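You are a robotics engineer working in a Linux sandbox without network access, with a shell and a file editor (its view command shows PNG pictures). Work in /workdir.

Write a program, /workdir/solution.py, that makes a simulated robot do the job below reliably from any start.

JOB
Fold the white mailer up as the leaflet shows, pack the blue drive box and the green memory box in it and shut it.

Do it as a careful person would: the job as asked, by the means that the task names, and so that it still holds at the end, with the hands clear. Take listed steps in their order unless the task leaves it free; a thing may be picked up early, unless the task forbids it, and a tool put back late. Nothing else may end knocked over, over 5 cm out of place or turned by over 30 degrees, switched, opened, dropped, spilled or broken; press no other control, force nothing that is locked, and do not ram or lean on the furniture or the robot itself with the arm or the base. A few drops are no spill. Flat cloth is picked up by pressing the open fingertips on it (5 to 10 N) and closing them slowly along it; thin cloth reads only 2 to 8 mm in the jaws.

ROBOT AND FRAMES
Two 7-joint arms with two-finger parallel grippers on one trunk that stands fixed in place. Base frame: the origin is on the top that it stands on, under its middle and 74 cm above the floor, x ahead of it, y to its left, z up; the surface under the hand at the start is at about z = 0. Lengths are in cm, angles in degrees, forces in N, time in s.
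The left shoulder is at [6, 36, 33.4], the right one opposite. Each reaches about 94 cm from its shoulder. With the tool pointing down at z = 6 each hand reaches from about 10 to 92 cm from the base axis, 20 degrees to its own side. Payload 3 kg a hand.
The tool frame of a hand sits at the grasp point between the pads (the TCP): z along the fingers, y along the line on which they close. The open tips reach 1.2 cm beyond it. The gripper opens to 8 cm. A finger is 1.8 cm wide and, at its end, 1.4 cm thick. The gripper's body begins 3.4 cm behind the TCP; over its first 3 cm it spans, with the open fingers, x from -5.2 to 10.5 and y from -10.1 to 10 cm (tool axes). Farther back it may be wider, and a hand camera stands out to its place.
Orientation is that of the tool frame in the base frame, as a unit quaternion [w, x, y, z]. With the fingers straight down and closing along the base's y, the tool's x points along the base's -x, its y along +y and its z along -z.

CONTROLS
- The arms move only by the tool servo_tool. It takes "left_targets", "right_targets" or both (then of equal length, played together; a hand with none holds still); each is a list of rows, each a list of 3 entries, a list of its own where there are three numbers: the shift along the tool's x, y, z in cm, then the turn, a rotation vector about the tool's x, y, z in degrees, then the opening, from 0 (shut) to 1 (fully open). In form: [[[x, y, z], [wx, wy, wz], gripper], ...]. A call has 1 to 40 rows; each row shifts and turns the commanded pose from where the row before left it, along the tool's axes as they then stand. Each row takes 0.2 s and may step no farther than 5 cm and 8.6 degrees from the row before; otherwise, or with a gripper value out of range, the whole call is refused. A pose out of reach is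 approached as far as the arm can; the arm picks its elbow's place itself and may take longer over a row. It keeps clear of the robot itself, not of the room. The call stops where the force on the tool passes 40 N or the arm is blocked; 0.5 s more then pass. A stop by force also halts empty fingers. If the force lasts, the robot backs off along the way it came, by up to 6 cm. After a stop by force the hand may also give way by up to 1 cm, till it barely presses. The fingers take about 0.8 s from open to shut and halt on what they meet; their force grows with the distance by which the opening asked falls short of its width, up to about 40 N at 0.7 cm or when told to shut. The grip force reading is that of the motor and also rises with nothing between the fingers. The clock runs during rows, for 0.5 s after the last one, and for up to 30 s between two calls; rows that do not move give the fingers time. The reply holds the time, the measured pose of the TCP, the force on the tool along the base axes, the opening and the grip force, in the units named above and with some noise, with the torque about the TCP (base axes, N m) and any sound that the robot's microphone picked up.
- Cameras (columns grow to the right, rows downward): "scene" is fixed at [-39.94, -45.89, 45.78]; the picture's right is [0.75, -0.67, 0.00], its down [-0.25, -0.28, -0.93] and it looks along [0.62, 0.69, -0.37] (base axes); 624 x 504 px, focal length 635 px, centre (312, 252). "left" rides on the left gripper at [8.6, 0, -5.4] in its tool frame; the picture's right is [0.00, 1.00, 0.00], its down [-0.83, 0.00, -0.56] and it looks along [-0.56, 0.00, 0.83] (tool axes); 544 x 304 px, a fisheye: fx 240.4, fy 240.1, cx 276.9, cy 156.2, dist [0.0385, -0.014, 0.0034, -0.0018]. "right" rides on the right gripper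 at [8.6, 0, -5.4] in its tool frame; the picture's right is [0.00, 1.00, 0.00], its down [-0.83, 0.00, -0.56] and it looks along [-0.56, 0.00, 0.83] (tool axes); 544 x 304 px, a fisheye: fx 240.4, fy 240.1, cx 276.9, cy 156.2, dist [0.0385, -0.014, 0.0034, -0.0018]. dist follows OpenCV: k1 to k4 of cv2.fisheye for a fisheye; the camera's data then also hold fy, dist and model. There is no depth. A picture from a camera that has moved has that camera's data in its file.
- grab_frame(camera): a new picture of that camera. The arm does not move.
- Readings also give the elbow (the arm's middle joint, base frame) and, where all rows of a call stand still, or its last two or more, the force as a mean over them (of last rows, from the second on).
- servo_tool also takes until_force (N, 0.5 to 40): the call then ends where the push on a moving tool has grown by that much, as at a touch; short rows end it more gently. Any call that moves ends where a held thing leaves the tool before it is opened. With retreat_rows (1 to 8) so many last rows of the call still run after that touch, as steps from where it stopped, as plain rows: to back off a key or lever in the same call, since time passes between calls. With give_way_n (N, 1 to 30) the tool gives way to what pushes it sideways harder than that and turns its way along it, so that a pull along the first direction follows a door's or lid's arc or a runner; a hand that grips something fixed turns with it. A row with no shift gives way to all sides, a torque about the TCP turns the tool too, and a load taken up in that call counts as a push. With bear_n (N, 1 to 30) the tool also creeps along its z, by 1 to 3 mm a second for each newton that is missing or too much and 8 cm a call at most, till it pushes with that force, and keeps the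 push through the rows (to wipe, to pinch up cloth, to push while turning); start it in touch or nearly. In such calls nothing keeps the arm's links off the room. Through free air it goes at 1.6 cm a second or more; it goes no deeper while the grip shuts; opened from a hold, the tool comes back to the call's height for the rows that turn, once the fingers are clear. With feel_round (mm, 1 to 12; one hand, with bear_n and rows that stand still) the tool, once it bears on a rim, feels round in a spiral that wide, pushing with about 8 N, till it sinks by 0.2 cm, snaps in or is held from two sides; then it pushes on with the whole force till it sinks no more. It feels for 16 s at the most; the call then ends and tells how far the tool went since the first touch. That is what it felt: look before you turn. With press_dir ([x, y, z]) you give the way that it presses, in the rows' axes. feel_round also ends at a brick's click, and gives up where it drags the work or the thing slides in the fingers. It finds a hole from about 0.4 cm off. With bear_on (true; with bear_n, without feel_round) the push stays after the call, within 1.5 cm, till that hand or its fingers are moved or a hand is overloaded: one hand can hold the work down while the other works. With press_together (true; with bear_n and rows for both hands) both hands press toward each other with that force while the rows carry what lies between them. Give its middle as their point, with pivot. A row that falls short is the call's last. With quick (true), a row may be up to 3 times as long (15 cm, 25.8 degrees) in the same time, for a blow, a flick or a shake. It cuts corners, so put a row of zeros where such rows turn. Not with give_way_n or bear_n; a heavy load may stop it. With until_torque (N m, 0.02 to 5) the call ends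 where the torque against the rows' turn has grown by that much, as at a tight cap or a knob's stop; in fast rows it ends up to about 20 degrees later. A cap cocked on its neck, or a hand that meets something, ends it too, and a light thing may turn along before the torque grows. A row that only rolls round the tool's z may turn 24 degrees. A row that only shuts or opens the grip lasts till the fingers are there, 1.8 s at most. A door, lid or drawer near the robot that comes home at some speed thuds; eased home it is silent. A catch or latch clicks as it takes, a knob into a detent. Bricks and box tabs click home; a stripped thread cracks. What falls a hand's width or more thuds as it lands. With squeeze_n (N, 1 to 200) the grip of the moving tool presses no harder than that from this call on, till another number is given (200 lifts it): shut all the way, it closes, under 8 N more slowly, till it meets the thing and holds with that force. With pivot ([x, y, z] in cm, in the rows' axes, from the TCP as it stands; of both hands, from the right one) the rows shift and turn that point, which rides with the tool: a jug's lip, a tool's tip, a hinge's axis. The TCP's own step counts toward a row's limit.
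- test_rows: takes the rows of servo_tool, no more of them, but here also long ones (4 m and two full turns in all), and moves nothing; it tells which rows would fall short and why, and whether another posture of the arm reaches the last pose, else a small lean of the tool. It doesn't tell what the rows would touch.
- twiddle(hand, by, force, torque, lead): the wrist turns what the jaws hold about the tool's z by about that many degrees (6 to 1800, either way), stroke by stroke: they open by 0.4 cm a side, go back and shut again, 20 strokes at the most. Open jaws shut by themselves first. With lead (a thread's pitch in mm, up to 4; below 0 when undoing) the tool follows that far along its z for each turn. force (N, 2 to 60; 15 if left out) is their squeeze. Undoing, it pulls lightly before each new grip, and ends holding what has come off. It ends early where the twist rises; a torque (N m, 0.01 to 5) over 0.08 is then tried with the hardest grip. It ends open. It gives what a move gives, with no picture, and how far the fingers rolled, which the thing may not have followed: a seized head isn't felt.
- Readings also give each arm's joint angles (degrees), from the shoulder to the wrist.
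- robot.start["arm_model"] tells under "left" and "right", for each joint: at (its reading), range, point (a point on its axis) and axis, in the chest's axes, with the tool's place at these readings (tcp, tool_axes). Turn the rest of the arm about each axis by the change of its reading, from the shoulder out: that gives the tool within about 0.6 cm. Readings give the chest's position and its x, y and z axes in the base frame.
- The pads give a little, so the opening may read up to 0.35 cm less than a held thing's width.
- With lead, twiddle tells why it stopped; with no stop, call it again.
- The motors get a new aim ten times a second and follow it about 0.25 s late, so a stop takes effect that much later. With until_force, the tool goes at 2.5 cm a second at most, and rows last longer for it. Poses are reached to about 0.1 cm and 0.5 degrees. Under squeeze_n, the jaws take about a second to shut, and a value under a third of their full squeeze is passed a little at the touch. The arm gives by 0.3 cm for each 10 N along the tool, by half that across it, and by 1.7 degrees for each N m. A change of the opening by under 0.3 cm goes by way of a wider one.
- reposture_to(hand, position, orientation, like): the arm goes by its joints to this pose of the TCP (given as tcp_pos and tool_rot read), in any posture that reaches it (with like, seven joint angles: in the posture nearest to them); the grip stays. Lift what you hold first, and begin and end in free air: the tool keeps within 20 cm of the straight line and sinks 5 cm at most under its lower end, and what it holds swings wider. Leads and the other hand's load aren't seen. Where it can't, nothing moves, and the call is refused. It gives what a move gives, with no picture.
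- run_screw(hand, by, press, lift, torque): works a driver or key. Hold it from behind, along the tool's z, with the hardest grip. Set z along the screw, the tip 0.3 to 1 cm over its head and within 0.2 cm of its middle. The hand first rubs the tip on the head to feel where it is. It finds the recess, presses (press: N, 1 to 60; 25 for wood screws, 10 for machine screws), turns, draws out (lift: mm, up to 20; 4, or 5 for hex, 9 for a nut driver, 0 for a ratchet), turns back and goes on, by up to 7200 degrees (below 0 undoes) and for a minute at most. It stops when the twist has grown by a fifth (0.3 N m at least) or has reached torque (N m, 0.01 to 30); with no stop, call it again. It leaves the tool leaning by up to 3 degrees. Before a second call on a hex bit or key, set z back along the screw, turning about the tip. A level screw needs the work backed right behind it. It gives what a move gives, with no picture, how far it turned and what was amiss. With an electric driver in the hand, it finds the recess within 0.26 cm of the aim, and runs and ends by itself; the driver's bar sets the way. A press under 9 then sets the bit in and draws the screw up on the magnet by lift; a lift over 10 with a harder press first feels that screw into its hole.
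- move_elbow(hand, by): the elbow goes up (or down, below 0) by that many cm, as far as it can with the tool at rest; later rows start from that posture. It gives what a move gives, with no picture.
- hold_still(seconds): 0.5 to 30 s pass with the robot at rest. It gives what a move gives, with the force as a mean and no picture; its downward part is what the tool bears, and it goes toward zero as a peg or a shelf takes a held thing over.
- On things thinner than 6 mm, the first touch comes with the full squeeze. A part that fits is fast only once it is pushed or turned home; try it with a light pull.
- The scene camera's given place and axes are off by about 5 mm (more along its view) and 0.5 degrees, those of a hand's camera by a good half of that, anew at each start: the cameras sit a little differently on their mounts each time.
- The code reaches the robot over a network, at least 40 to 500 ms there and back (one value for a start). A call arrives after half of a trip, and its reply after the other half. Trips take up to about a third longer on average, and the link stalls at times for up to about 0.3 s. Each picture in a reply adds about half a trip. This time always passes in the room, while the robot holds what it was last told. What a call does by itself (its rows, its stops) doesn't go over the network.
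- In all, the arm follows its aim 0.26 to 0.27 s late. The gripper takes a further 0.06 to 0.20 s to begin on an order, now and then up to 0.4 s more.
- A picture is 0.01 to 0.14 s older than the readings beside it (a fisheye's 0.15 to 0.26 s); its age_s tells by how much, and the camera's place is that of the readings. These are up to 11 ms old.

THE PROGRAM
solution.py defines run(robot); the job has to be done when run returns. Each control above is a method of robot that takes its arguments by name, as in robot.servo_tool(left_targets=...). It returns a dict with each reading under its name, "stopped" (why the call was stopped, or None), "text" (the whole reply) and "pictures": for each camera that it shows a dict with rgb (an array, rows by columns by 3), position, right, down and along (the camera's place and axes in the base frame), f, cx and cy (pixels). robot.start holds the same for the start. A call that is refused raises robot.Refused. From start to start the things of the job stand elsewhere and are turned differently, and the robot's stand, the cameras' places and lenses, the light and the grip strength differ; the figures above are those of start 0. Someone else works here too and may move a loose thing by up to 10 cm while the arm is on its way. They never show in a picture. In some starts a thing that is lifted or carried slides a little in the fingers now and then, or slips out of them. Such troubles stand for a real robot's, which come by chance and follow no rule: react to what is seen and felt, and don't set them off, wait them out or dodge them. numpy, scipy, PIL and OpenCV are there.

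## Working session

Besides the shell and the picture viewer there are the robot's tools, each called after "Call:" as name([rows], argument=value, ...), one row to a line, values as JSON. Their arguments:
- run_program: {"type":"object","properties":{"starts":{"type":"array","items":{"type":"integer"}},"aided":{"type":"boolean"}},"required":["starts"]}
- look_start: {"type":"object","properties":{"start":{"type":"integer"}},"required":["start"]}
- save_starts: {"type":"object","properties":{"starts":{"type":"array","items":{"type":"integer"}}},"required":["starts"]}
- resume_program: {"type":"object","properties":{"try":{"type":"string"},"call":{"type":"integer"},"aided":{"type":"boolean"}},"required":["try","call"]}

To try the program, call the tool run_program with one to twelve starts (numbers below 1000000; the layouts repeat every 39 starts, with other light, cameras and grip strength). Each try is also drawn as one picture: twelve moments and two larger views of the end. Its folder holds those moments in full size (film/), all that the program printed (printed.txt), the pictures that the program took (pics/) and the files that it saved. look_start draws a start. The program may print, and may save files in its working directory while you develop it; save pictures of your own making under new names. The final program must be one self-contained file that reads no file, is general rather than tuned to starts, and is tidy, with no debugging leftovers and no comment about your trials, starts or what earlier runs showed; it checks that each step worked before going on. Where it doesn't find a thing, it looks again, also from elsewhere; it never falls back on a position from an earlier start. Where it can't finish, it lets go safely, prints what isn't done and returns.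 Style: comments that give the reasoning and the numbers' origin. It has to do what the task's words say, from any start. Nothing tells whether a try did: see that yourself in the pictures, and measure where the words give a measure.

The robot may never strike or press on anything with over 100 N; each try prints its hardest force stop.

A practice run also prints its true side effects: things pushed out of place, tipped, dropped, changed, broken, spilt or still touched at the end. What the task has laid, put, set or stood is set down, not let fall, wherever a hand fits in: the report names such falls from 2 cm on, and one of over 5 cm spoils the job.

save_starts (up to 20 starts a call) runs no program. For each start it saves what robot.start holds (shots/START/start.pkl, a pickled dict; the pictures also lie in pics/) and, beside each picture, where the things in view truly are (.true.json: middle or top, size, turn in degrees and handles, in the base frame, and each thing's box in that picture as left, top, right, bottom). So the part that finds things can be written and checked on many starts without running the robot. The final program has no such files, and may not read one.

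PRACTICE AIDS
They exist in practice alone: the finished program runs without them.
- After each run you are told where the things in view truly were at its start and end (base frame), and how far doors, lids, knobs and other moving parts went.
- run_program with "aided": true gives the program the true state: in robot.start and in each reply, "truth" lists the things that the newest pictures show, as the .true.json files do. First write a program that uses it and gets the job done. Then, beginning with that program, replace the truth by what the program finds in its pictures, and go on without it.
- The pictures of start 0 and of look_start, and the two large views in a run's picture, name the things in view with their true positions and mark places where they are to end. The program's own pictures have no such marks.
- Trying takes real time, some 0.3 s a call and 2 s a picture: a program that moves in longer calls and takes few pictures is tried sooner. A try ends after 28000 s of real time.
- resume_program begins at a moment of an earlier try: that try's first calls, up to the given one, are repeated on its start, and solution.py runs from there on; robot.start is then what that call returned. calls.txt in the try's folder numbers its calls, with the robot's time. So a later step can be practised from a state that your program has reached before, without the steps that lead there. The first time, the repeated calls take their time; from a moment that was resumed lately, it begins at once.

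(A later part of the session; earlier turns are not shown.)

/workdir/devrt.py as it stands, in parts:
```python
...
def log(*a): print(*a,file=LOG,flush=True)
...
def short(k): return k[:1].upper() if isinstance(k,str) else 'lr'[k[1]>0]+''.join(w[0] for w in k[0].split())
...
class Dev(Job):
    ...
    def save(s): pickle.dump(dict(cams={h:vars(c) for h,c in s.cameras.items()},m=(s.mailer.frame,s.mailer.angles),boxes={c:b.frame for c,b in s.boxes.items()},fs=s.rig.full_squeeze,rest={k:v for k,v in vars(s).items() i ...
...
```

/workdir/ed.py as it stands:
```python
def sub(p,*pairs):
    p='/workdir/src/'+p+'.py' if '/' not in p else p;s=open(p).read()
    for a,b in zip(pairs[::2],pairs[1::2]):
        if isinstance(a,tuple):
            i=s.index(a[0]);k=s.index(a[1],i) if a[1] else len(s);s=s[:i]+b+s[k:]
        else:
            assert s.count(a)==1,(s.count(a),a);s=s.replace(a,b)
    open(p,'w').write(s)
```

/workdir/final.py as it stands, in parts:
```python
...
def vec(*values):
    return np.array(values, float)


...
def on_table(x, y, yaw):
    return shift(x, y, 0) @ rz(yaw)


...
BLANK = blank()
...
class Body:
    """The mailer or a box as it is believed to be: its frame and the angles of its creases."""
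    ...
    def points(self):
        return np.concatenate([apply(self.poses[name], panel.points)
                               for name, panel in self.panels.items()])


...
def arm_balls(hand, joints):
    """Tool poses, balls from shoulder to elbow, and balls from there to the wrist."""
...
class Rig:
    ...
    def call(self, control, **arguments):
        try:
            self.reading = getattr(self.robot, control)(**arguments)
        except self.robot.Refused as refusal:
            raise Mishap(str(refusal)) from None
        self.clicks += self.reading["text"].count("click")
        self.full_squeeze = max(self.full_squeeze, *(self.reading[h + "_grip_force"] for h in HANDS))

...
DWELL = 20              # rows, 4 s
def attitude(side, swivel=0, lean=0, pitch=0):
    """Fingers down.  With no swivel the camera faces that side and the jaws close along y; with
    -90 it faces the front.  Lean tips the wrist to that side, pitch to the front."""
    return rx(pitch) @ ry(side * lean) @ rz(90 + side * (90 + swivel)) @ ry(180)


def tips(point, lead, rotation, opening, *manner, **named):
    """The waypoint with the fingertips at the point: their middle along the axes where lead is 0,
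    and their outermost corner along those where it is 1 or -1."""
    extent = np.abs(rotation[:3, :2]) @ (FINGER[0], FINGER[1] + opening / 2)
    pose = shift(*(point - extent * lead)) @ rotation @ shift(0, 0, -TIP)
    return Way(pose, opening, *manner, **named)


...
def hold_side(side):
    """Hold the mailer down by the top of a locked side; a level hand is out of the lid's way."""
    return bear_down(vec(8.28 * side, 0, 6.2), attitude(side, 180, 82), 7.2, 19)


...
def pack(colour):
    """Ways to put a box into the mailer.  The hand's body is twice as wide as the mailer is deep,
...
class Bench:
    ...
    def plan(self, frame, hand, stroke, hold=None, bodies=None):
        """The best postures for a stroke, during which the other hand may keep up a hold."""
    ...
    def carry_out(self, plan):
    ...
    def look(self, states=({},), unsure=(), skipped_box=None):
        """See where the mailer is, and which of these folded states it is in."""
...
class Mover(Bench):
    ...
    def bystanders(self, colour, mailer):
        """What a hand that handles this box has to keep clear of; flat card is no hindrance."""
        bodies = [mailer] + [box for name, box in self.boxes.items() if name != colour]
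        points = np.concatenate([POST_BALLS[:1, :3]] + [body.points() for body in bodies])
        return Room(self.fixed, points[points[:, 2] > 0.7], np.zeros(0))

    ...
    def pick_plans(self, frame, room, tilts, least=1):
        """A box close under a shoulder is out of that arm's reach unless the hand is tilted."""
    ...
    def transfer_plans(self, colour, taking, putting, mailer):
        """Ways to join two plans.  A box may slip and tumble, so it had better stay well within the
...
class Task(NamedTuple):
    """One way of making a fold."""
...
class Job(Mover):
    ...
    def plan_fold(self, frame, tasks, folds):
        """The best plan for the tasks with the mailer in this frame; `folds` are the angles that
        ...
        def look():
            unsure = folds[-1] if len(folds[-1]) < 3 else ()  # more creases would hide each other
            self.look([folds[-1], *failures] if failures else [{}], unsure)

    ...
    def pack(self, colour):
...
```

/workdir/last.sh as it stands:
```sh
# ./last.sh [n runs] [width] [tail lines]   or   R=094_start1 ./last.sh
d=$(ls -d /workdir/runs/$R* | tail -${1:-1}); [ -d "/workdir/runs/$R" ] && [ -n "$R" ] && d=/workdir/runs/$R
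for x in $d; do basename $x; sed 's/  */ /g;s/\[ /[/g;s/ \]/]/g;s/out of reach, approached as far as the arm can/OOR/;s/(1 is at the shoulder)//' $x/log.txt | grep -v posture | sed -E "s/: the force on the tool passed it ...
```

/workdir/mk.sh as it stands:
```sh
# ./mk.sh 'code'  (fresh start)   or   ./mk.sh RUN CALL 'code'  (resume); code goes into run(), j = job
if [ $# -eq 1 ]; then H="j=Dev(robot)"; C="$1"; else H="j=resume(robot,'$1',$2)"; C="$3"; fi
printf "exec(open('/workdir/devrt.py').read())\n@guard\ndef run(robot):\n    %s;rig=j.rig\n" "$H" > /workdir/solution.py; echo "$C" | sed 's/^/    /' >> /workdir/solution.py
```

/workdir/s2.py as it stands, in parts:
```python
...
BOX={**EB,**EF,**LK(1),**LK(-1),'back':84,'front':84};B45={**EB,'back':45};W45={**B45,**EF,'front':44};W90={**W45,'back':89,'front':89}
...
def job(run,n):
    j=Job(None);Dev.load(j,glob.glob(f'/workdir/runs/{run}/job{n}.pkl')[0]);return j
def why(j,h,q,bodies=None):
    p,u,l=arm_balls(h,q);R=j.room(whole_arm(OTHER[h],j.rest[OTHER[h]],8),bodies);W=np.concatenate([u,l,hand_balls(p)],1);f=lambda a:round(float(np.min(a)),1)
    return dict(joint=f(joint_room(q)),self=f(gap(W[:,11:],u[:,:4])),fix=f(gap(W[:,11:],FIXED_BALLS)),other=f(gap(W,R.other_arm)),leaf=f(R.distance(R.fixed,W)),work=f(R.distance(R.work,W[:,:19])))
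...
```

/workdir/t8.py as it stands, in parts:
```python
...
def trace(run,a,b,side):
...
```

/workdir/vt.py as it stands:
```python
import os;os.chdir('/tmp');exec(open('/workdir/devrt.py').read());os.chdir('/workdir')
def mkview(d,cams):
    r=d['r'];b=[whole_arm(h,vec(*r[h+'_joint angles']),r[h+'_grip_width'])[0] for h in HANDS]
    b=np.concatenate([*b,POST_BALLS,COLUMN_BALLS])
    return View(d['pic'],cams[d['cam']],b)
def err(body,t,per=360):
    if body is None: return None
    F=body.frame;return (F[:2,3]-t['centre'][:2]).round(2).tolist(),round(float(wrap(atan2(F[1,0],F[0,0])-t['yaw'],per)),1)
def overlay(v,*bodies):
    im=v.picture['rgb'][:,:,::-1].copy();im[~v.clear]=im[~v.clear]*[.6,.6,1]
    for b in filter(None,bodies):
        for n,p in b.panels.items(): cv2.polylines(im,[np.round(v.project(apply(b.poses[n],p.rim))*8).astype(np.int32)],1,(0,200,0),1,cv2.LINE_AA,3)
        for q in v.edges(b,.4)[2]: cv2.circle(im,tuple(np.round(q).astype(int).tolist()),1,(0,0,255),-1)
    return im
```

View /tmp/a.png

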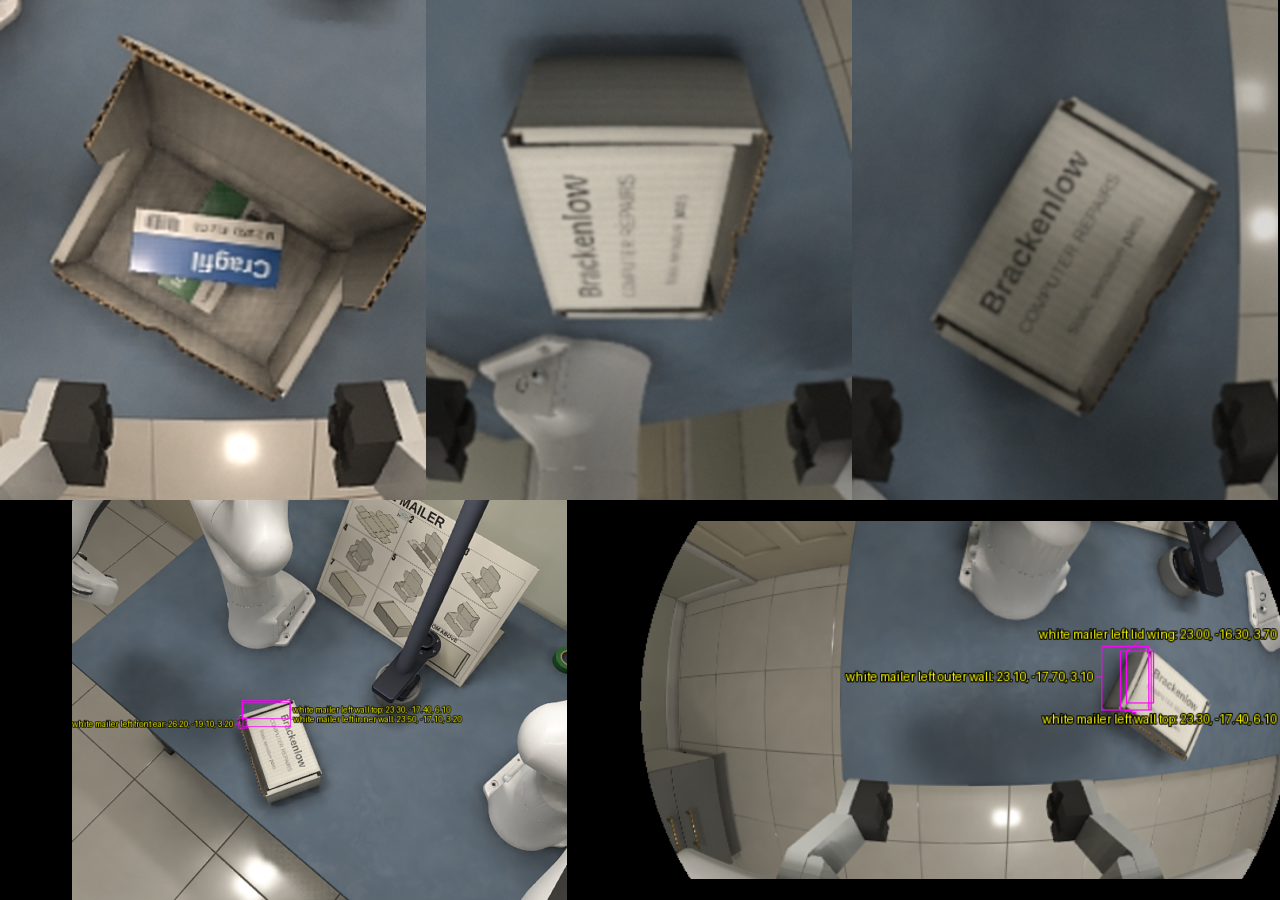

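View /workdir/runs/156_start1204/film.png

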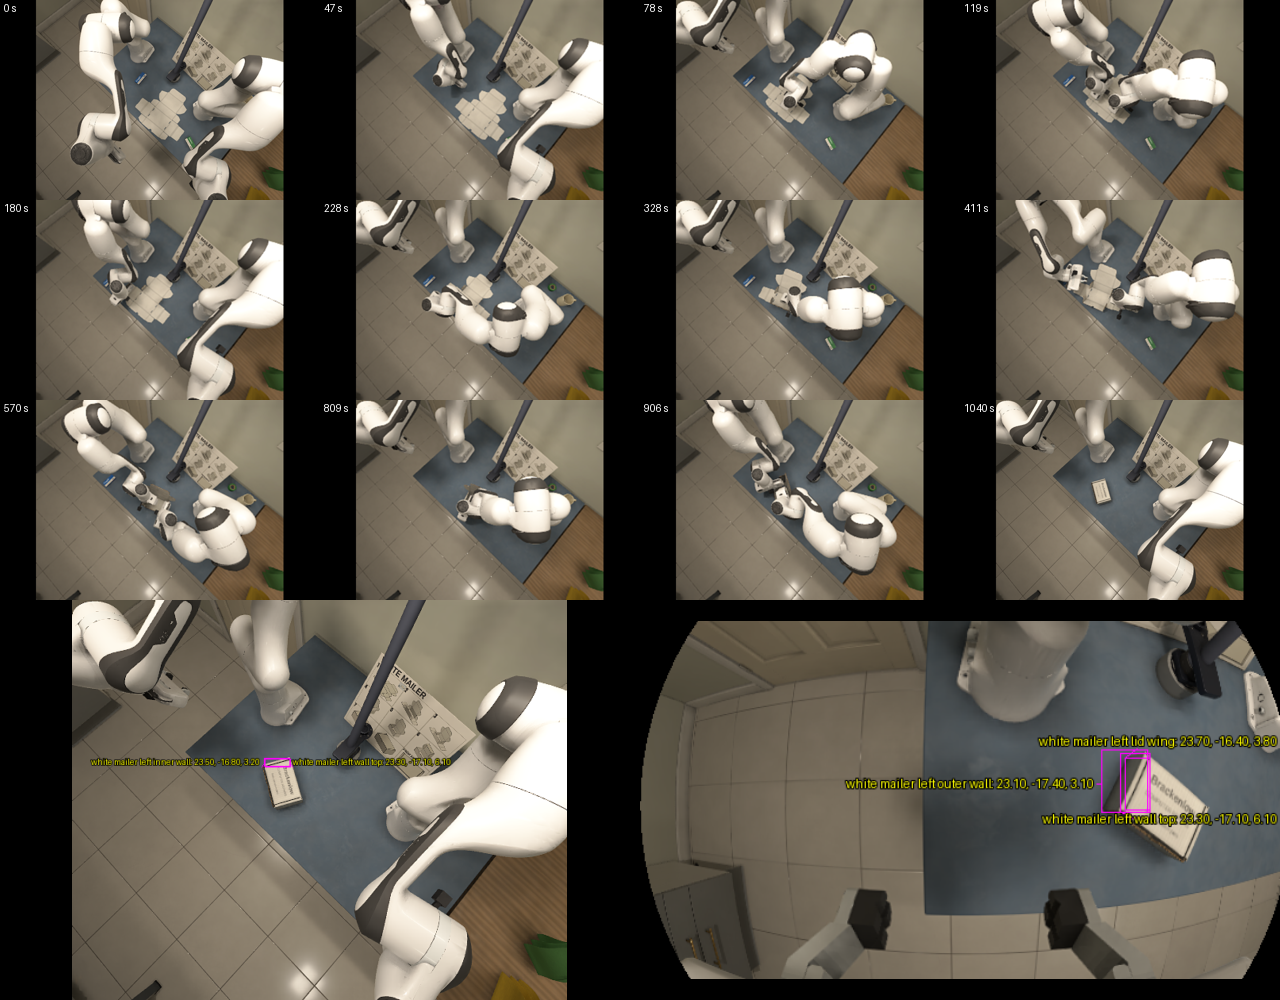

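```bash
cd /workdir && awk '$2>560 && $2<760 {printf "%s:%s:%s ", $1,$2,substr($4,1,1)}' runs/156_start1204/calls.txt; echo; grep -n -A48 "^def square_tuck" src/g_strokes.py; grep -A8 "^def hold_side" src/g_strokes.py; grep -h END runs/1{45,47,50}_*/log.txt | tr '\n' ';' | sed 's/END//g'
```

```text
192:560.9:s 193:563.9:s 194:565.2:s 195:569.6:s 196:571.3:s 197:573.4:s 198:576.2:s 199:578.5:s 200:580.0:s 201:581.3:s 202:584.5:r 203:586.3:r 204:590.4:r 205:590.7:g 206:622.8:s 207:626.4:r 208:628.5:r 209:631.5:r 210:631.8:g 211:636.8:s 212:639.5:s 213:642.1:s 214:645.4:s 215:650.2:s 216:650.6:g 217:653.3:s 218:656.4:r 219:660.0:r 220:660.4:g 221:665.4:s 222:668.0:s 223:670.7:s 224:674.0:s 225:677.2:s 226:685.0:s 227:689.8:s 228:691.1:s 229:692.8:s 230:694.6:s 231:696.9:r 232:697.2:g 233:699.8:r 234:700.1:g 235:702.6:s 236:705.4:r 237:705.7:g 238:710.9:s 239:713.5:s 240:716.2:s 241:719.5:s 242:725.1:s 243:727.6:r 244:728.0:g 245:730.9:s 246:734.2:r 247:737.8:r 248:738.1:g 249:743.6:s 250:747.6:s 251:750.5:s 252:752.0:s 253:753.6:s 254:755.5:s 255:759.0:r 
243:def square_tuck(side, lean, tuck):
244-    """Bend the tuck flap to 100 by the palm on its edge; `tuck` is its pose."""
245-    def palm(y, z, stride):
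246-        pose = shift(2 * side, y + 1, z + 0.27 + 1.7 * sin(lean)) @ attitude(side, 0, lean, 15)
247-        return Way(pose @ shift(0, 0, PALM), 8, stride)
248-
249-    _, y, z = apply(tuck, (0, 26.95, CARD / 2))
250-    stroke = [palm(y, z + 7, 2), palm(y, z + 0.5, 1), palm(y, z - 0.5, 0.2), palm(1.4, 15.9, 0.3)]
251-    return stroke + stroke[-1:] * DWELL + [palm(1.6, 19, 0.4)]
252-
253-
254-def shut_lid(side, lean):
255-    """One finger bears on the lid and the other draws the tuck flap in, like thumb and forefinger.
256-    The flap keeps some of its spring, so that its rub on the front wall holds the lid down."""
257-    def at(slope, along, opening, stride=0.5):
258-        """The back finger's edge on the lid, this far from its crease."""
259-        point = 2 * side, 5.8 - along * cos(slope), 6.15 + along * sin(slope)
260-        way = tips(point, (0, 0, -1), attitude(side, 0, lean, 1), opening)
261-        return carried(way, shift(0, -opening / 2, -0.13), stride)
262-
263-    stroke = [at(100, 14, 8, 1)] + [at(slope, 9, 8, 1) for slope in range(100, 39, -10)] + [at(32, 9.2, 8)]
264-    stroke += [at(32, 9.2, 6.1)] * 2 + [at(33, 4.8, 6.1, 0.4), at(28, 4.5, 6.1, 0.2), at(18, 4.5, 6.1, 0.2)]
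265-    stroke += [at(12, 7, 6.1, 0.4), at(3, 8.5, 6.1, 0.4), at(-0.5, 8.5, 6.1, 0.2)]
266-    return stroke + stroke[-1:] * DWELL + [at(10, 8.5, 6.1, 0.2), at(45, 12, 6.1, 1)]
267-
268-
269-def pick(along, rotation):
270-    """Take a box across its width; in the box's own frame."""
271-    return [tips((along, 0, z), (0, 0, -1), rotation, opening, stride) for z, opening, stride in (
272-        (8, 8, 2.5), (2.5, 8, 2.5), (0.5, 8, 0.5), (0.5, 0, 1), (0.5, 0, 1), (4, 0, 1))]
273-
274-
275-def put(grip, width, height, away=(0, 0, 1)):
276-    """Set down a box held by this grip, coming from `away`; in the frame where it is to lie."""
277-    def at(distance, opening, stride):
278-        return Way(shift(*vec(*away) * distance) @ grip, opening, stride)
279-
280-    return [at(height, 0, 1), at(1.2, 0, 1), at(0.1, 0, 0.3),
281-            *[at(0.1, width + 0.7, 1)] * 4, at(8, width + 0.7, 1.5)]
282-
283-
284-def pack(colour):
285-    """Ways to put a box into the mailer.  The hand's body is twice as wide as the mailer is deep,
286-    so only the short green box can be laid on the bottom, from front to back.  The blue one
287-    goes across it, front edge first, for the hand is pitched to pass between lid and front wall."""
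288-    if colour == "green":
289-        grips = [tips((0, 0.3, z), (0, 0, 0), attitude(1, -90, 0, pitch), 0)
290-                 for pitch, z in ((8, 1.95), (16, 2.3))]
291-    else:
def hold_side(side):
    """Hold the mailer down by the top of a locked side; a level hand is out of the lid's way."""
    return bear_down(vec(8.28 * side, 0, 6.2), attitude(side, 180, 82), 7.2, 19)


def fold_wing(side, lean):
    """Bend a wing of the upright lid to 150, so that it stays square.  One finger of the open hand
    pushes it: it begins low and far out and rubs toward the crease, else the lid would bend
    instead.  Half way the hand swivels, so that its body passes in front of the tuck flap."""
 B91>91 L90>90 T90>90 rt90 lt85; B91>91 L90>90 T89>89 rt88 lt89; B91>91 L89>89 T90>90 rt88 lt90; B91>91 L89>89 T90>90 rt90 lt86; B91>91 L88>88 T91>91 rt88 lt89; B91>91 L88>88 T91>91 rt89 lt86; B91>91 L88>88 T91>91 rt88 lt89; B91>91 L88>88 T90>90 rt89 lt85; B91>91 L88>88 T90>90 rt90 lt86; B91>91 L88>88 T90>90 rt88 lt85; B91>91 L89>89 T90>90 rt83 lt89; B86>86 L95>95 T83>83 rt89 lt86; B91>91 L89>89 T90>90 rt88 lt90; B85>85 L94>94 T84>84 rt89 lt89; B91>91 L89>89 T90>90 rt88 lt82; B87>87 L94>94 T85>85 rt89 lt86; B85>85 L95>95 T83>83 rt87 lt89; B91>91 L89>89 T90>90 rt89 lt88; B91>91 L88>88 T91>91 rt89 lt85; B91>91 L89>89 T90>90 rt90 lt86; B91>91 L89>89 T90>90 rt89 lt85; B91>91 L90>90 T90>90 rt90 lt86; B91>91 L90>90 T89>89 rt89 lt81; B91>91 L90>90 T90>90 rt89 lt86; B85>85 L95>95 T83>83 rt89 lt85; B91>91 L89>89 T90>90 rt89 lt84; B91>91 L90>90 T89>89 rt90 lt86; B91>91 L89>89 T90>90 rt89 lt83; B91>91 L88>88 T91>91 rt88 lt89; B87>87 L93>93 T85>85 rt90 lt89; B91>91 L89>89 T90>90 rt89 lt85; B91>91 L89>89 T90>90 rt88 lt89; B91>91 L88>88 T90>90 rt89 lt85; B91>91 L89>89 T90>90 rt88 lt89; B91>91 L90>90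 T89>89 rt89 lt85; B91>91 L88>88 T90>90 rt89 lt86;
```

```bash
cd /workdir && cat > solution.py <<'E'
def run(robot):
    s=robot.start
    for k in ('stopped','left_tcp_pos','left_tool_rot','left_joint angles','left_elbow','left_contact_force','right_joint angles'): print(k,s.get(k))
    for c in('scene','right','left'):
        p=robot.grab_frame(camera=c)['pictures'][c];print(c,p['position'])
E
```

```text
(no output)
```

Call:
resume_program(try="156_start1204", call=225)

```text
start 1204: the program ran to its end; ended at 679 s after 3 calls; force stops 0; side effects: memory box is still touched; mailer flap is still touched; picture: runs/157_start1204/film.png
truly, at the start (base frame, cm): white mailer middle [33.5, 14.9, 0.2], turned 94.0 degrees; blue drive box middle [19.7, -19.3, 0.8], turned -175.0 degrees; white mailer inside top [33.1, 14.9, 0.3], turned 94.0 degrees; green memory box middle [30.6, 44.5, 0.8], turned 71.0 degrees; white mailer right inner wall middle [32.0, 33.1, 0.2], turned to 0.0 degrees (shut 90.0, open 0.0); white mailer right wall top middle [32.3, 29.9, 0.2], turned to 0.0 degrees (shut 90.0, open 0.0); white mailer right front ear middle [40.8, 26.4, 0.2], turned to -0.0 degrees (shut 90.0, open 0.0); white mailer right outer wall middle [32.5, 26.6, 0.2], turned to -0.0 degrees (shut 90.0, open 0.0); white mailer left front ear middle [42.5, 4.7, 0.2], turned to -0.0 degrees (shut 90.0, open 0.0); white mailer front wall middle [41.8, 15.5, 0.2], turned to 0.0 degrees (shut 90.0, open 0.0); white mailer right back ear middle [24.4, 25.1, 0.2], turned to 0.0 degrees (shut 90.0, open 0.0); white mailer left outer wall middle [34.4, 3.1, 0.2], turned to -0.0 degrees (shut 90.0, open 0.0); white mailer left wall top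 middle [34.6, -0.2, 0.2], turned to 0.0 degrees (shut 90.0, open 0.0); white mailer left inner wall middle [34.9, -3.4, 0.2], turned to 0.0 degrees (shut 90.0, open 0.0)
truly, at the end (base frame, cm): white mailer middle [26.8, 5.0, 0.2], turned 108.0 degrees; blue drive box middle [39.1, -36.9, 0.8], turned -179.0 degrees; white mailer inside top [26.5, 4.9, 0.4], turned 108.0 degrees; green memory box middle [26.6, 4.9, 3.2], turned 18.0 degrees; white mailer back wall middle [21.3, 3.2, 3.1], turned to 83.6 degrees (shut 90.0, open 0.0); white mailer front wall middle [32.3, 6.7, 3.2], turned to 83.6 degrees (shut 90.0, open 0.0); white mailer left inner wall middle [29.3, -2.8, 3.3], turned to 93.0 degrees (shut 90.0, open 0.0); white mailer right inner wall middle [24.3, 12.7, 3.2], turned to 91.1 degrees (shut 90.0, open 0.0); white mailer left wall top middle [29.3, -3.2, 6.1], turned to 86.3 degrees (shut 90.0, open 0.0); white mailer right wall top middle [24.2, 13.1, 6.1], turned to 88.2 degrees (shut 90.0, open 0.0); white mailer left outer wall middle [29.5, -3.5, 3.2], turned to 89.5 degrees (shut 90.0, open 0.0); white mailer right outer wall middle [24.1, 13.4, 3.2], turned to 89.5 degrees (shut 90.0, open 0.0); white mailer left front ear middle [32.6, -2.1, 3.3], turned to 89.4 degrees (shut 90.0, open 0.0); white mailer right front ear middle [27.4, 14.1, 3.3], turned to 89.4 degrees (shut 90.0, open 0.0); white mailer lid middle [20.4, 2.9, 11.2], turned to 0.0 degrees (shut 90.0, open 0.0); white mailer left lid wing middle [23.3, -6.5, 11.3], turned to 0.2 degrees (shut 90.0, open 0.0)
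truly, parts that move: white mailer right inner wall turns from 90 (shut) to 0 (open) degrees: 0 at the start, 0 to 109.6 on the way, 91.1 at the end; white mailer right wall top turns from 90 (shut) to 0 (open) degrees: 0 at the start, 0 to 98 on the way, 88.2 at the end; white mailer right front ear turns from 90 (shut) to 0 (open) degrees: -0 at the start, -0 to 143 on the way, 89.4 at the end; white mailer right outer wall turns from 90 (shut) to 0 (open) degrees: -0 at the start, -0 to 90.4 on the way, 89.5 at the end; white mailer left front ear turns from 90 (shut) to 0 (open) degrees: -0 at the start, -0 to 143 on the way, 89.4 at the end; white mailer front wall turns from 90 (shut) to 0 (open) degrees: 0 at the start, 0 to 87.1 on the way, 83.6 at the end; white mailer right back ear turns from 90 (shut) to 0 (open) degrees: 0 at the start, 0 to 145.9 on the way, 89.4 at the end; white mailer left outer wall turns from 90 (shut) to 0 (open) degrees: -0 at the start, -0 to 90 on the way, 89.5 at the end
stopped stopped in row 12 (left hand): the arm was blocked (forearm on something outside); the commanded pose is now the measured one
left_tcp_pos [26.57, 4.88, 4.08]
left_tool_rot [0.012, 0.986, 0.15, -0.068]
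left_joint angles [7.3, 20.2, 38.1, 156.5, -26.0, 12.2, -93.0]
left_elbow [22.2, 28.83, 60.7]
left_contact_force [-0.5, 0.6, -0.2]
right_joint angles [-15.5, -30.1, 3.2, 141.3, -6.0, 101.8, -12.7]
scene [ 38.61  19.76 104.56]
right [ 26.83 -43.91  46.  ]
left [35.36  7.59  8.28]
```

```bash
cd /workdir && cp good4.py solution.py; python3 - <<'E'
from PIL import Image
import glob
d=sorted(glob.glob('runs/157*'))[0]
p=sorted(glob.glob(d+'/pics/*.png'))[-3:]
f=Image.open(d+'/film.png').convert('RGB')
s=Image.new('RGB',(1180,910))
s.paste(Image.open(p[0]).convert('RGB'),(0,0));s.paste(Image.open(p[1]).convert('RGB'),(630,0));s.paste(Image.open(p[2]).convert('RGB'),(630,310))
s.paste(f.crop((0,600,620,1000)),(0,505));s.save('/tmp/a.png')
E
```

```text
(no output)
```

View /tmp/a.png

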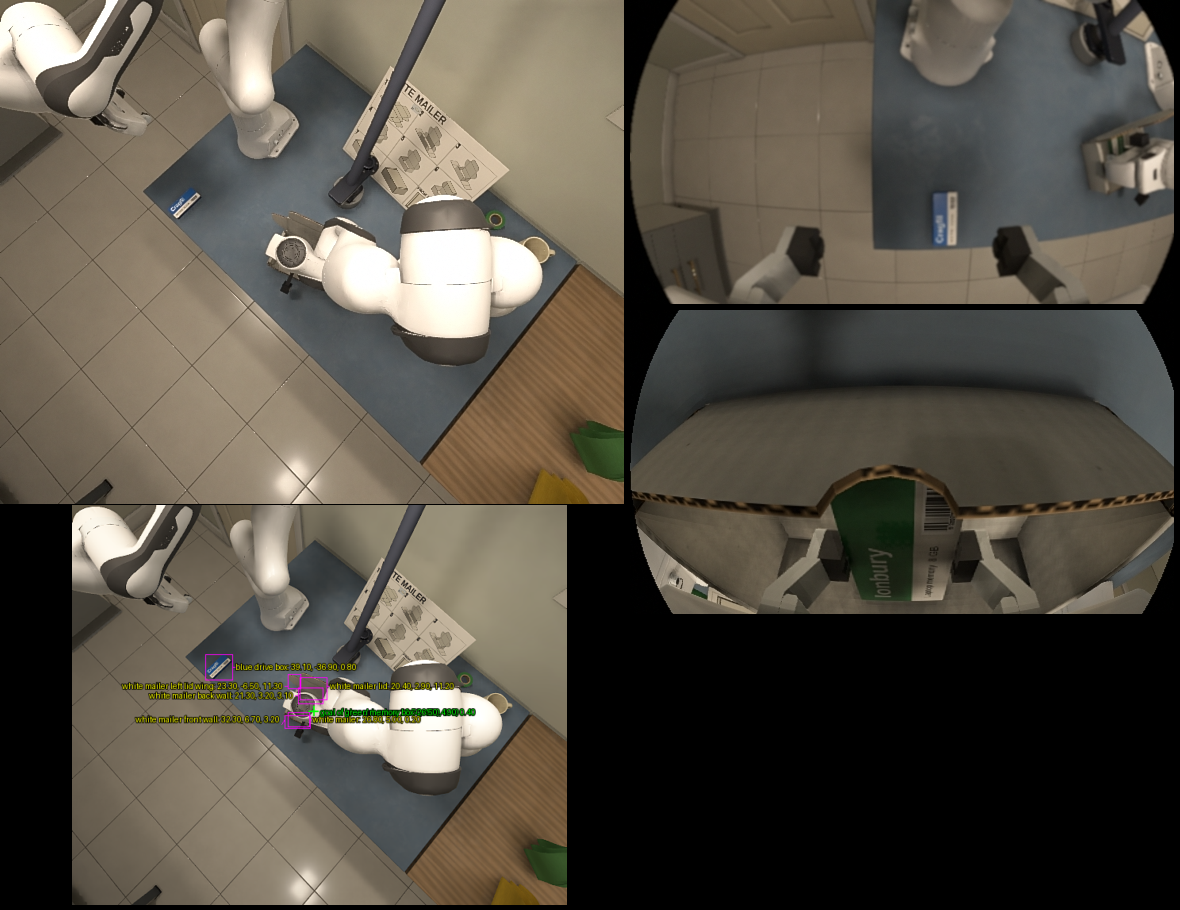

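```bash
cd /workdir && cat > t15.py <<'E'
from s2 import *
run=[d[5:] for d in sorted(glob.glob('runs/1[345][0-9]_start1???')) if int(d[-4:])%39==1204%39 and glob.glob(d+'/job*.pkl')];print(run)
for r in run[-2:]:
    n=min(int(f.split('job')[1][:-4]) for f in glob.glob(f'runs/{r}/job*.pkl'))
    j=job(r,n);j.mailer=m=Body(BLANK,on_table(26.8,5,108),BOX)
    q=vec(7.3, 20.2, 38.1, 156.5, -26.0, 12.2, -93.0)[None]
    print(why(j,'left',q))
    p,u,l=arm_balls('left',q);T=cKDTree(m.points());print(l[0].round(1).tolist(),T.query(l[0,:,:3])[0]-l[0,:,3])
    c='green'
    for taking in j.pick_plans(j.boxes[c].frame,j.bystanders(c,m),(0,)):
        for s in pack(c):
            p=j.plan(m.frame,taking.hand,s,None,[m])
            print('   ',taking.hand,round(taking.rating,1),round(p.rating,1),[round(float(x.rating),1) for x in islice(j.transfer_plans(c,taking,p,m),20)])
E
python3 t15.py; grep -h "transfer" runs/1[345]?_start{1087,1126,1165}/log.txt 2>/dev/null | sed 's/  */ /g'; grep -l "blocked" runs/1[2-5]*/log.txt runs/1[2-5]*/printed.txt
```

```text
['134_start1087', '144_start1126', '150_start1165']
{'joint': 8.8, 'self': 11.7, 'fix': 14.8, 'other': 31.1, 'leaf': 7.1, 'work': 0.4}
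[[22.4, 16.6, 42.8, 4.2], [19.5, 14.5, 38.8, 3.2], [18.6, 13.2, 34.6, 3.2], [17.7, 12.0, 30.8, 3.4], [18.6, 11.2, 25.8, 5.0], [23.0, 12.8, 25.1, 5.0], [26.7, 14.2, 24.6, 5.0], [27.8, 9.9, 24.6, 4.7]] [19.2 15.4 10.8  6.7  0.4  3.   6.3  5.8]
    left 2.0 2.7 [-4.1, -13.2, -4.8, -13.2, -5.2, -13.4, -6.1, -13.3, -6.2, -13.3, -6.1, -13.2, -6.9, -13.0, -6.2, -13.2, -6.2, -13.4, -6.1, -13.1]
    left 2.0 2.7 [-0.7, -12.6, -1.4, -12.6, -1.8, -12.7, -3.0, -12.7, -3.8, -12.7, -4.4, -12.6, -5.4, -12.4, -6.6, -12.5, -7.3, -12.7, -5.2, -12.5]
    left 2.0 2.7 [-1.5, -1.8, -2.0, -1.8, -3.4, -1.8, -2.6, -1.8, -3.2, -1.8, -5.3, -1.7, -5.9, -2.1, -6.7, -1.8, -8.9, -1.1, -4.8, -1.7]
    left 2.0 2.7 [-2.8, -0.0, -2.4, -0.0, -3.7, -0.0, -4.0, -1.0, -3.3, -0.6, -5.3, 0.1, -7.1, -2.3, -7.1, -2.0, -9.0, -1.4, -6.0, -1.9]
{'joint': 8.8, 'self': 11.7, 'fix': 14.8, 'other': 31.1, 'leaf': 7.1, 'work': 0.4}
[[22.4, 16.6, 42.8, 4.2], [19.5, 14.5, 38.8, 3.2], [18.6, 13.2, 34.6, 3.2], [17.7, 12.0, 30.8, 3.4], [18.6, 11.2, 25.8, 5.0], [23.0, 12.8, 25.1, 5.0], [26.7, 14.2, 24.6, 5.0], [27.8, 9.9, 24.6, 4.7]] [19.2 15.4 10.8  6.7  0.4  3.   6.3  5.8]
    left 2.0 2.7 [-5.6, -13.2, -6.0, -13.2, -6.2, -13.5, -5.9, -13.4, -5.7, -13.3, -5.6, -13.2, -6.3, -13.0, -5.6, -13.2, -5.5, -13.4, -6.0, -13.1]
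    left 2.0 2.7 [-2.4, -12.6, -3.0, -12.6, -3.3, -12.8, -4.3, -12.7, -4.9, -12.7, -5.3, -12.6, -6.6, -12.4, -7.5, -12.5, -7.7, -12.7, -6.2, -12.5]
    left 2.0 2.7 [-1.5, -1.8, -2.0, -1.8, -3.4, -1.8, -2.6, -2.2, -3.2, -1.8, -5.3, -1.8, -5.9, -2.8, -6.8, -2.5, -9.0, -1.9, -4.8, -2.4]
    left 2.0 2.7 [-2.8, -1.6, -2.4, -0.8, -3.7, -0.0, -4.0, -2.4, -3.3, -2.0, -5.3, -1.1, -7.1, -3.1, -7.2, -2.6, -9.0, -2.1, -6.3, -2.6]
17 <transfer blue right 2.7 tilt30 [ 20. -19. 5.] [ 39. -37. 0.]
159 <transfer blue right 2.0 tilt0 [ 39. -37. 179.] [ 38. -40. 0.]
213 <transfer green left 1.7 tilt15 [ 31. 44. -110.] [37. 25. 45.]
224 <transfer green left 1.8 tilt0 [37. 25. 44.] [ 27. 5. 108.]
235 <transfer blue right 1.7 tilt0 [ 38. -40. 180.] [ 27. 5. 108.]
17 <transfer blue right 2.8 tilt30 [ 20. -19. 5.] [ 39. -37. 0.]
208 <transfer green left 1.7 tilt15 [ 30. 44. -109.] [37. 25. 45.]
219 <transfer green left 2.2 tilt0 [37. 25. 45.] [ 27. 5. 108.]
230 <transfer blue right 2.3 tilt0 [ 39. -37. 0.] [ 27. 5. 108.]
17 <transfer blue right 2.6 tilt30 [ 20. -19. 4.] [ 39. -37. 0.]
210 <transfer green left 1.7 tilt15 [ 30. 44. -110.] [37. 25. 45.]
221 <transfer green left 2.4 tilt0 [37. 25. 45.] [ 27. 5. 108.]
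232 <transfer blue right 2.0 tilt0 [ 39. -37. -1.] [ 27. 5. 108.]
runs/123_start1050/log.txt
runs/156_start1204/printed.txt
runs/157_start1204/printed.txt
```

```bash
cd /workdir && for f in $(grep -l -E "END B8[3-7]" runs/1{45,47,50}_*/log.txt); do echo $f; tail -3 $f | sed 's/  */ /g' | cut -c1-130; done; grep -h -B2 "END B91" runs/1{45,47,50}_*/log.txt | grep -oE "see \[[^]]*\] B[0-9]+" | grep -oE "B[0-9]+" | sort | uniq -c; sed -n 1,62p src/g_strokes.py; sed -n '/^def fit_mailer/,/^def print_inside/p' src/f_see.py
```

```text
runs/145_start1140/log.txt
331 t913 right 1.8 l19:0.00 see [27.8 -9.6 60.3] B87 L89 T84 | true [ 0. -0. -0.3] rfe89 lfe89 lt86 rbe89 L95 lbe89
336 t940 see [27.6 -9.7 59.9] | true [ 0.1 -0.1 0.1] rfe89 lfe89 lt86 rbe89 L95 lbe89
END B86>86 L95>95 T83>83 rt89 lt86
runs/147_start1154/log.txt
358 t1116 left 2.8 r19:-0.10 see [ 24.1 -10.3 104.2] B86 L91 T84 | true [0. 0. 0.8] lbe89 L94 rbe89 lfe89 rfe89
363 t1145 see [ 24.1 -10.3 104.2] | true [-0. -0. 0.8] lbe89 L94 rbe89 lfe89 rfe89
END B85>85 L94>94 T84>84 rt89 lt89
runs/147_start1156/log.txt
344 t962 right 1.9 l19:0.00 see [ 27.4 -10.1 59.7] B87 L93 T84 | true [ 0.1 -0.2 0.3] lfe89 lt86 rfe89 rbe89 lbe89
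349 t990 see [ 27.3 -10.1 59.6] | true [ 0.1 -0.2 0.4] lfe89 lt86 rfe89 rbe89 lbe89
END B87>87 L94>94 T85>85 rt89 lt86
runs/147_start1157/log.txt
364 t1048 left 2.8 r19:-0.11 see [ 23.9 -10.3 104.8] | true [ 0.1 -0.1 0.2] L95 rbe89 lbe89 lfe89 rfe89
369 t1076 see [ 23.9 -10.3 104.8] | true [ 0.1 -0.1 0.2] L95 rbe89 lbe89 lfe89 rfe89
END B85>85 L95>95 T83>83 rt87 lt89
runs/150_start1165/log.txt
314 t980 right 1.7 l19:0.00 see [27.6 -9.9 59.5] B86 L90 T84 | true [ 0.2 -0.2 0.5] rfe89 lfe89 rbe89 li94 lt85 L95 lbe89
319 t1009 see [27.6 -9.9 59.4] | true [ 0.2 -0.2 0.6] rfe89 lfe89 rbe89 li94 lt85 L95 lbe89
END B85>85 L95>95 T83>83 rt89 lt85
runs/150_start1170/log.txt
368 t946 left 2.4 r19:-0.12 see [ 23.9 -9.9 102.1] B87 L92 T84 | true [-0. -0.2 -0.1] rbe89 lbe89 lfe89 rfe89
373 t973 see [ 23.9 -9.9 102.2] | true [-0. -0.2 -0.2] rbe89 lbe89 lfe89 rfe89
END B87>87 L93>93 T85>85 rt90 lt89
     12 B91
     18 B92
# ---------------------------------------------------------------- strokes
# All are given in the mailer's frame.  A crease that is held at an angle for some seconds
# springs back to about 0.65 of it less 8 degrees, so flaps are bent well past their place.

TIP = 1.22              # from the TCP to the end of the fingers
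PALM = 3.45             # from the TCP back to the hand's body
FINGER = (0.89, 1.34)   # half the width of a fingertip, and its thickness
DWELL = 20              # rows, 4 s


def attitude(side, swivel=0, lean=0, pitch=0):
    """Fingers down.  With no swivel the camera faces that side and the jaws close along y; with
    -90 it faces the front.  Lean tips the wrist to that side, pitch to the front."""
    return rx(pitch) @ ry(side * lean) @ rz(90 + side * (90 + swivel)) @ ry(180)


def tips(point, lead, rotation, opening, *manner, **named):
    """The waypoint with the fingertips at the point: their middle along the axes where lead is 0,
    and their outermost corner along those where it is 1 or -1."""
    extent = np.abs(rotation[:3, :2]) @ (FINGER[0], FINGER[1] + opening / 2)
    pose = shift(*(point - extent * lead)) @ rotation @ shift(0, 0, -TIP)
    return Way(pose, opening, *manner, **named)


def carried(way, motion, stride=1.5):
    return way._replace(pose=motion @ way.pose, stride=stride, force=0, grips=False)


def gripping(stroke):
    return stroke + [stroke[-1]._replace(grips=True)]


def bear_down(point, rotation, opening=0.4, force=21):
    """Press on the card.  The rotation has to be askew, for tips that lie flat catch and jerk."""
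    def at(height, *manner):
        return tips(point + vec(0, 0, height), (0, 0, -1), rotation, opening, *manner)

    return [at(4), at(0.6, 1), at(-force / 33, 0.15, force)]


def drag(point, rotation, move):
    """Shift the flat blank with a corner of a fingertip; it follows by about 85 per cent."""
    stroke = bear_down(point, rotation, force=10)
    motion = shift(*move / 0.85)
    return stroke + [carried(stroke[-1], motion, 0.6), carried(stroke[0], motion)]


def shove(points, rotation):
    """Push the flat blank by an edge, with a corner of the fingertips gliding on the table."""
    stroke = bear_down(points[0], rotation, force=5)
    glide = [carried(stroke[-1], shift(*point - points[0]), 0.4) for point in points[1:]]
    return stroke + glide + [carried(glide[-1], shift(0, 0, 4))]


def pry(side, crease, length, y, rotation, angle):
    """Raise a flap that lies flat: no finger gets under it, so it is pushed on its cut edge and
    taken up by friction, on an arc a little tighter than its own."""
    def at(out, height, *manner):
        return tips((side * (crease + out), y, height), (-side, 0, -1), rotation, 0, *manner)

    stroke = [at(length + 0.8, 4), at(length + 0.6, 0.5, 1), at(length + 0.6, -0.18, 0.1, 6),
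              at(length - 0.33, -0.18, 0.1, 15)]
def fit_mailer(guesses, views, unsure):
    """Find the mailer near the best of these guesses.  The creases in `unsure` may be at any angle;
    the others are only let creep a little."""
    def score(body):
        return agreement(views, body)

    mailer = max((climb(score, guess, 4) for guess in guesses), key=score)
    for name in unsure:
        # Where the outline does not tell, the believed angle stays.
        believed = mailer.angles[name]
        mailer = max((mailer.folded({name: angle}) for angle in (believed, *range(0, 97, 6))),
                     key=lambda body: score(body) - 0.6 * abs(body.angles[name] - believed))
    mailer = climb(score, mailer, 1)
    if mailer.angles["inner", 1] > 75:  # a locked side fixes the walls
        loose = ["lid"] + [name for name in ("tuck", ("wing", 1), ("wing", -1)) if mailer.angles[name] > 5]
        loose += ["back"] * int(mailer.angles["lid"] > 15)  # but a hand on the lid may draw that one in
    else:
        loose = [name for name in ("front", "back") if mailer.angles[name] > 5]
    loose += [(name, side) for side in (1, -1) for name in ("outer", "inner")
              if 20 < mailer.angles["inner", side] < 75]
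    loose = list(dict.fromkeys([*loose, *unsure]))

    def model(values):
        angles = {name: mailer.angles[name] + change for name, change in zip(loose, values[3:])}
        return Body(BLANK, mailer.frame @ on_table(*values[:3]), mailer.angles | angles)

    return refine(model, [1, 1, 4] + [6 if name in unsure else 2 for name in loose], views)


def print_inside(view, mailer, colour):
```

```bash
cd /workdir && python3 - <<'E'
from ed import sub
sub('g_strokes','''def pick(along, rotation):''','''def draw_lid(side, lean):
    """A back wall that leans out leaves a gap in front of the shut lid.  One finger hooks behind
    that wall and draws it upright (y = 5.5), while the other hovers on the lid to keep it down."""
    def at(y, z, stride):
        way = tips((2 * side, y - 3.5, z), (0, 0, -1), attitude(side, 0, lean, -8), 7)
        return way._replace(stride=stride)

    stroke = [at(7.3, 12, 1), at(7.3, 5.1, 0.6), at(5.3, 5.1, 0.2)]
    return stroke + stroke[-1:] * DWELL + [at(6.6, 5.2, 0.2), at(6.6, 12, 1)]


def pick(along, rotation):''')
E
cat > /tmp/code <<'E'
j.boxes={}
T=[Task(s,draw_lid(s,l),hold_side(-s)) for l in(3,12) for s in(1,-1)]
p=j.plan_fold(j.mailer.frame,T,[{}]);log(p.rating);j.trace(1);j.carry_out(p);j.trace(0);j.look();a=dict(j.spy.ang)
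rig.call('hold_still',seconds=30);j.look();log('END',*[f'{short(k)}{a[k]:.0f}>{j.spy.ang[k]:.0f}' for k in('back','lid','tuck')])
E
./mk.sh 150_start1165 314 "$(cat /tmp/code)"
```

```text
(no output)
```

Call:
resume_program(try="150_start1165", call=314, aided=true)

```text
start 1165: the program ran to its end; ended at 1074 s after 28 calls; force stops 1, the hardest at 40 N; side effects: none; picture: runs/158_start1165/film.png
truly, at the start (base frame, cm): white mailer middle [33.5, 14.9, 0.2], turned 94.0 degrees; blue drive box middle [19.7, -19.3, 0.8], turned -175.0 degrees; white mailer inside top [33.1, 14.9, 0.3], turned 94.0 degrees; green memory box middle [30.6, 44.5, 0.8], turned 71.0 degrees; white mailer right inner wall middle [32.0, 33.1, 0.2], turned to 0.0 degrees (shut 90.0, open 0.0); white mailer right front ear middle [40.8, 26.4, 0.2], turned to -0.0 degrees (shut 90.0, open 0.0); white mailer right wall top middle [32.3, 29.9, 0.2], turned to 0.0 degrees (shut 90.0, open 0.0); white mailer right outer wall middle [32.5, 26.6, 0.2], turned to -0.0 degrees (shut 90.0, open 0.0); white mailer left front ear middle [42.5, 4.7, 0.2], turned to -0.0 degrees (shut 90.0, open 0.0); white mailer right back ear middle [24.4, 25.1, 0.2], turned to 0.0 degrees (shut 90.0, open 0.0); white mailer front wall middle [41.8, 15.5, 0.2], turned to 0.0 degrees (shut 90.0, open 0.0); white mailer left inner wall middle [34.9, -3.4, 0.2], turned to 0.0 degrees (shut 90.0, open 0.0); white mailer left wall top middle [34.6, -0.2, 0.2], turned to 0.0 degrees (shut 90.0, open 0.0)
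truly, at the end (base frame, cm): white mailer lid middle [27.6, -9.6, 6.0], turned to 93.9 degrees (shut 90.0, open 0.0); white mailer left wall top middle [23.8, -17.3, 6.1], turned to 85.4 degrees (shut 90.0, open 0.0); white mailer left lid wing middle [23.8, -16.3, 3.8], turned to 90.4 degrees (shut 90.0, open 0.0); white mailer right wall top middle [32.2, -2.4, 6.1], turned to 89.2 degrees (shut 90.0, open 0.0); white mailer left inner wall middle [24.0, -16.9, 3.2], turned to 93.9 degrees (shut 90.0, open 0.0); white mailer tuck flap middle [32.3, -12.3, 3.4], turned to 84.6 degrees (shut 90.0, open 0.0); white mailer left front ear middle [26.7, -18.9, 3.2], turned to 89.4 degrees (shut 90.0, open 0.0); white mailer left outer wall middle [23.7, -17.6, 3.1], turned to 89.5 degrees (shut 90.0, open 0.0); white mailer front wall middle [33.0, -12.7, 3.1], turned to 84.0 degrees (shut 90.0, open 0.0); white mailer back wall middle [23.2, -7.1, 3.1], turned to 86.6 degrees (shut 90.0, open 0.0); white mailer right lid wing middle [31.3, -3.0, 3.8], turned to 92.7 degrees (shut 90.0, open 0.0); white mailer right inner wall middle [32.0, -2.8, 3.2], turned to 90.1 degrees (shut 90.0, open 0.0); white mailer right front ear middle [35.1, -4.1, 3.2], turned to 89.4 degrees (shut 90.0, open 0.0); white mailer right outer wall middle [32.4, -2.1, 3.1], turned to 89.5 degrees (shut 90.0, open 0.0)
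truly, parts that move: white mailer right inner wall turns from 90 (shut) to 0 (open) degrees: 0 at the start, -0.1 to 105.5 on the way, 90.1 at the end; white mailer right front ear turns from 90 (shut) to 0 (open) degrees: -0 at the start, -0 to 140.3 on the way, 89.4 at the end; white mailer right wall top turns from 90 (shut) to 0 (open) degrees: 0 at the start, 0 to 98.2 on the way, 89.2 at the end; white mailer right outer wall turns from 90 (shut) to 0 (open) degrees: -0 at the start, -0 to 90.5 on the way, 89.5 at the end; white mailer left front ear turns from 90 (shut) to 0 (open) degrees: -0 at the start, -0 to 143.1 on the way, 89.4 at the end; white mailer right back ear turns from 90 (shut) to 0 (open) degrees: 0 at the start, 0 to 145.4 on the way, 89.4 at the end; white mailer front wall turns from 90 (shut) to 0 (open) degrees: 0 at the start, 0 to 88.6 on the way, 84 at the end; white mailer left inner wall turns from 90 (shut) to 0 (open) degrees: 0 at the start, 0 to 110.6 on the way, 93.9 at the end
```

```bash
cd /workdir && cp good4.py solution.py; ./last.sh 1 150
```

```text
158_start1165
1.7969842057806367
319 w0 o0 l:[8.3 -0. 11.1] F[-1. -1. -0.] w7.2 L95 lt85 li94
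320 w1 o-0 l:[8.3 -0. 11.1] F[-0. 0. 0.] w7.2 
321 w2 o-0 l:[8.3 0.1 7.8] F[1. -0. 0.] w7.2 
322 w3 o-0 l:[8.2 -0. 7.] F[0. -3. 18.] w7.2 
323 w0 o18 r:[-1.9 3.8 12.7] F[-0. -0. 1.] w6.1 
324 w1 o18 r:[-1.9 3.8 12.7] F[1. -1. -0.] w7.0 
325 w2 o18 r:[-1.9 3.7 5.9] F[0. -1. -0.] w7.0 
326 w23 o18 r:[-2. 1.9 5.8] F[-0. 5. 0.] w7.1 [0.2 -0.3 1.5] 
327 w24 o18 r:[-1.9 3.1 5.9] F[1. -1. -0.] w7.0 [0.2 -0.3 1.5] 
328 w25 o18 r:[-1.9 3.1 12.8] F[-0. 0. -0.] w7.0 [0.2 -0.3 1.5] 
337 t1035 R1.8 see [27.8 -9.9 60.3] | L94 lt85 li94
342 t1073 see [27.8 -9.9 60.3] | L94 lt85 li94
END B87>87 L94>94 T85>85
```

```bash
cd /workdir && cp src_156/g_strokes.py src/ && sh build.sh && cmp solution.py good4.py && echo SAME
```

```text
0
SAME
```

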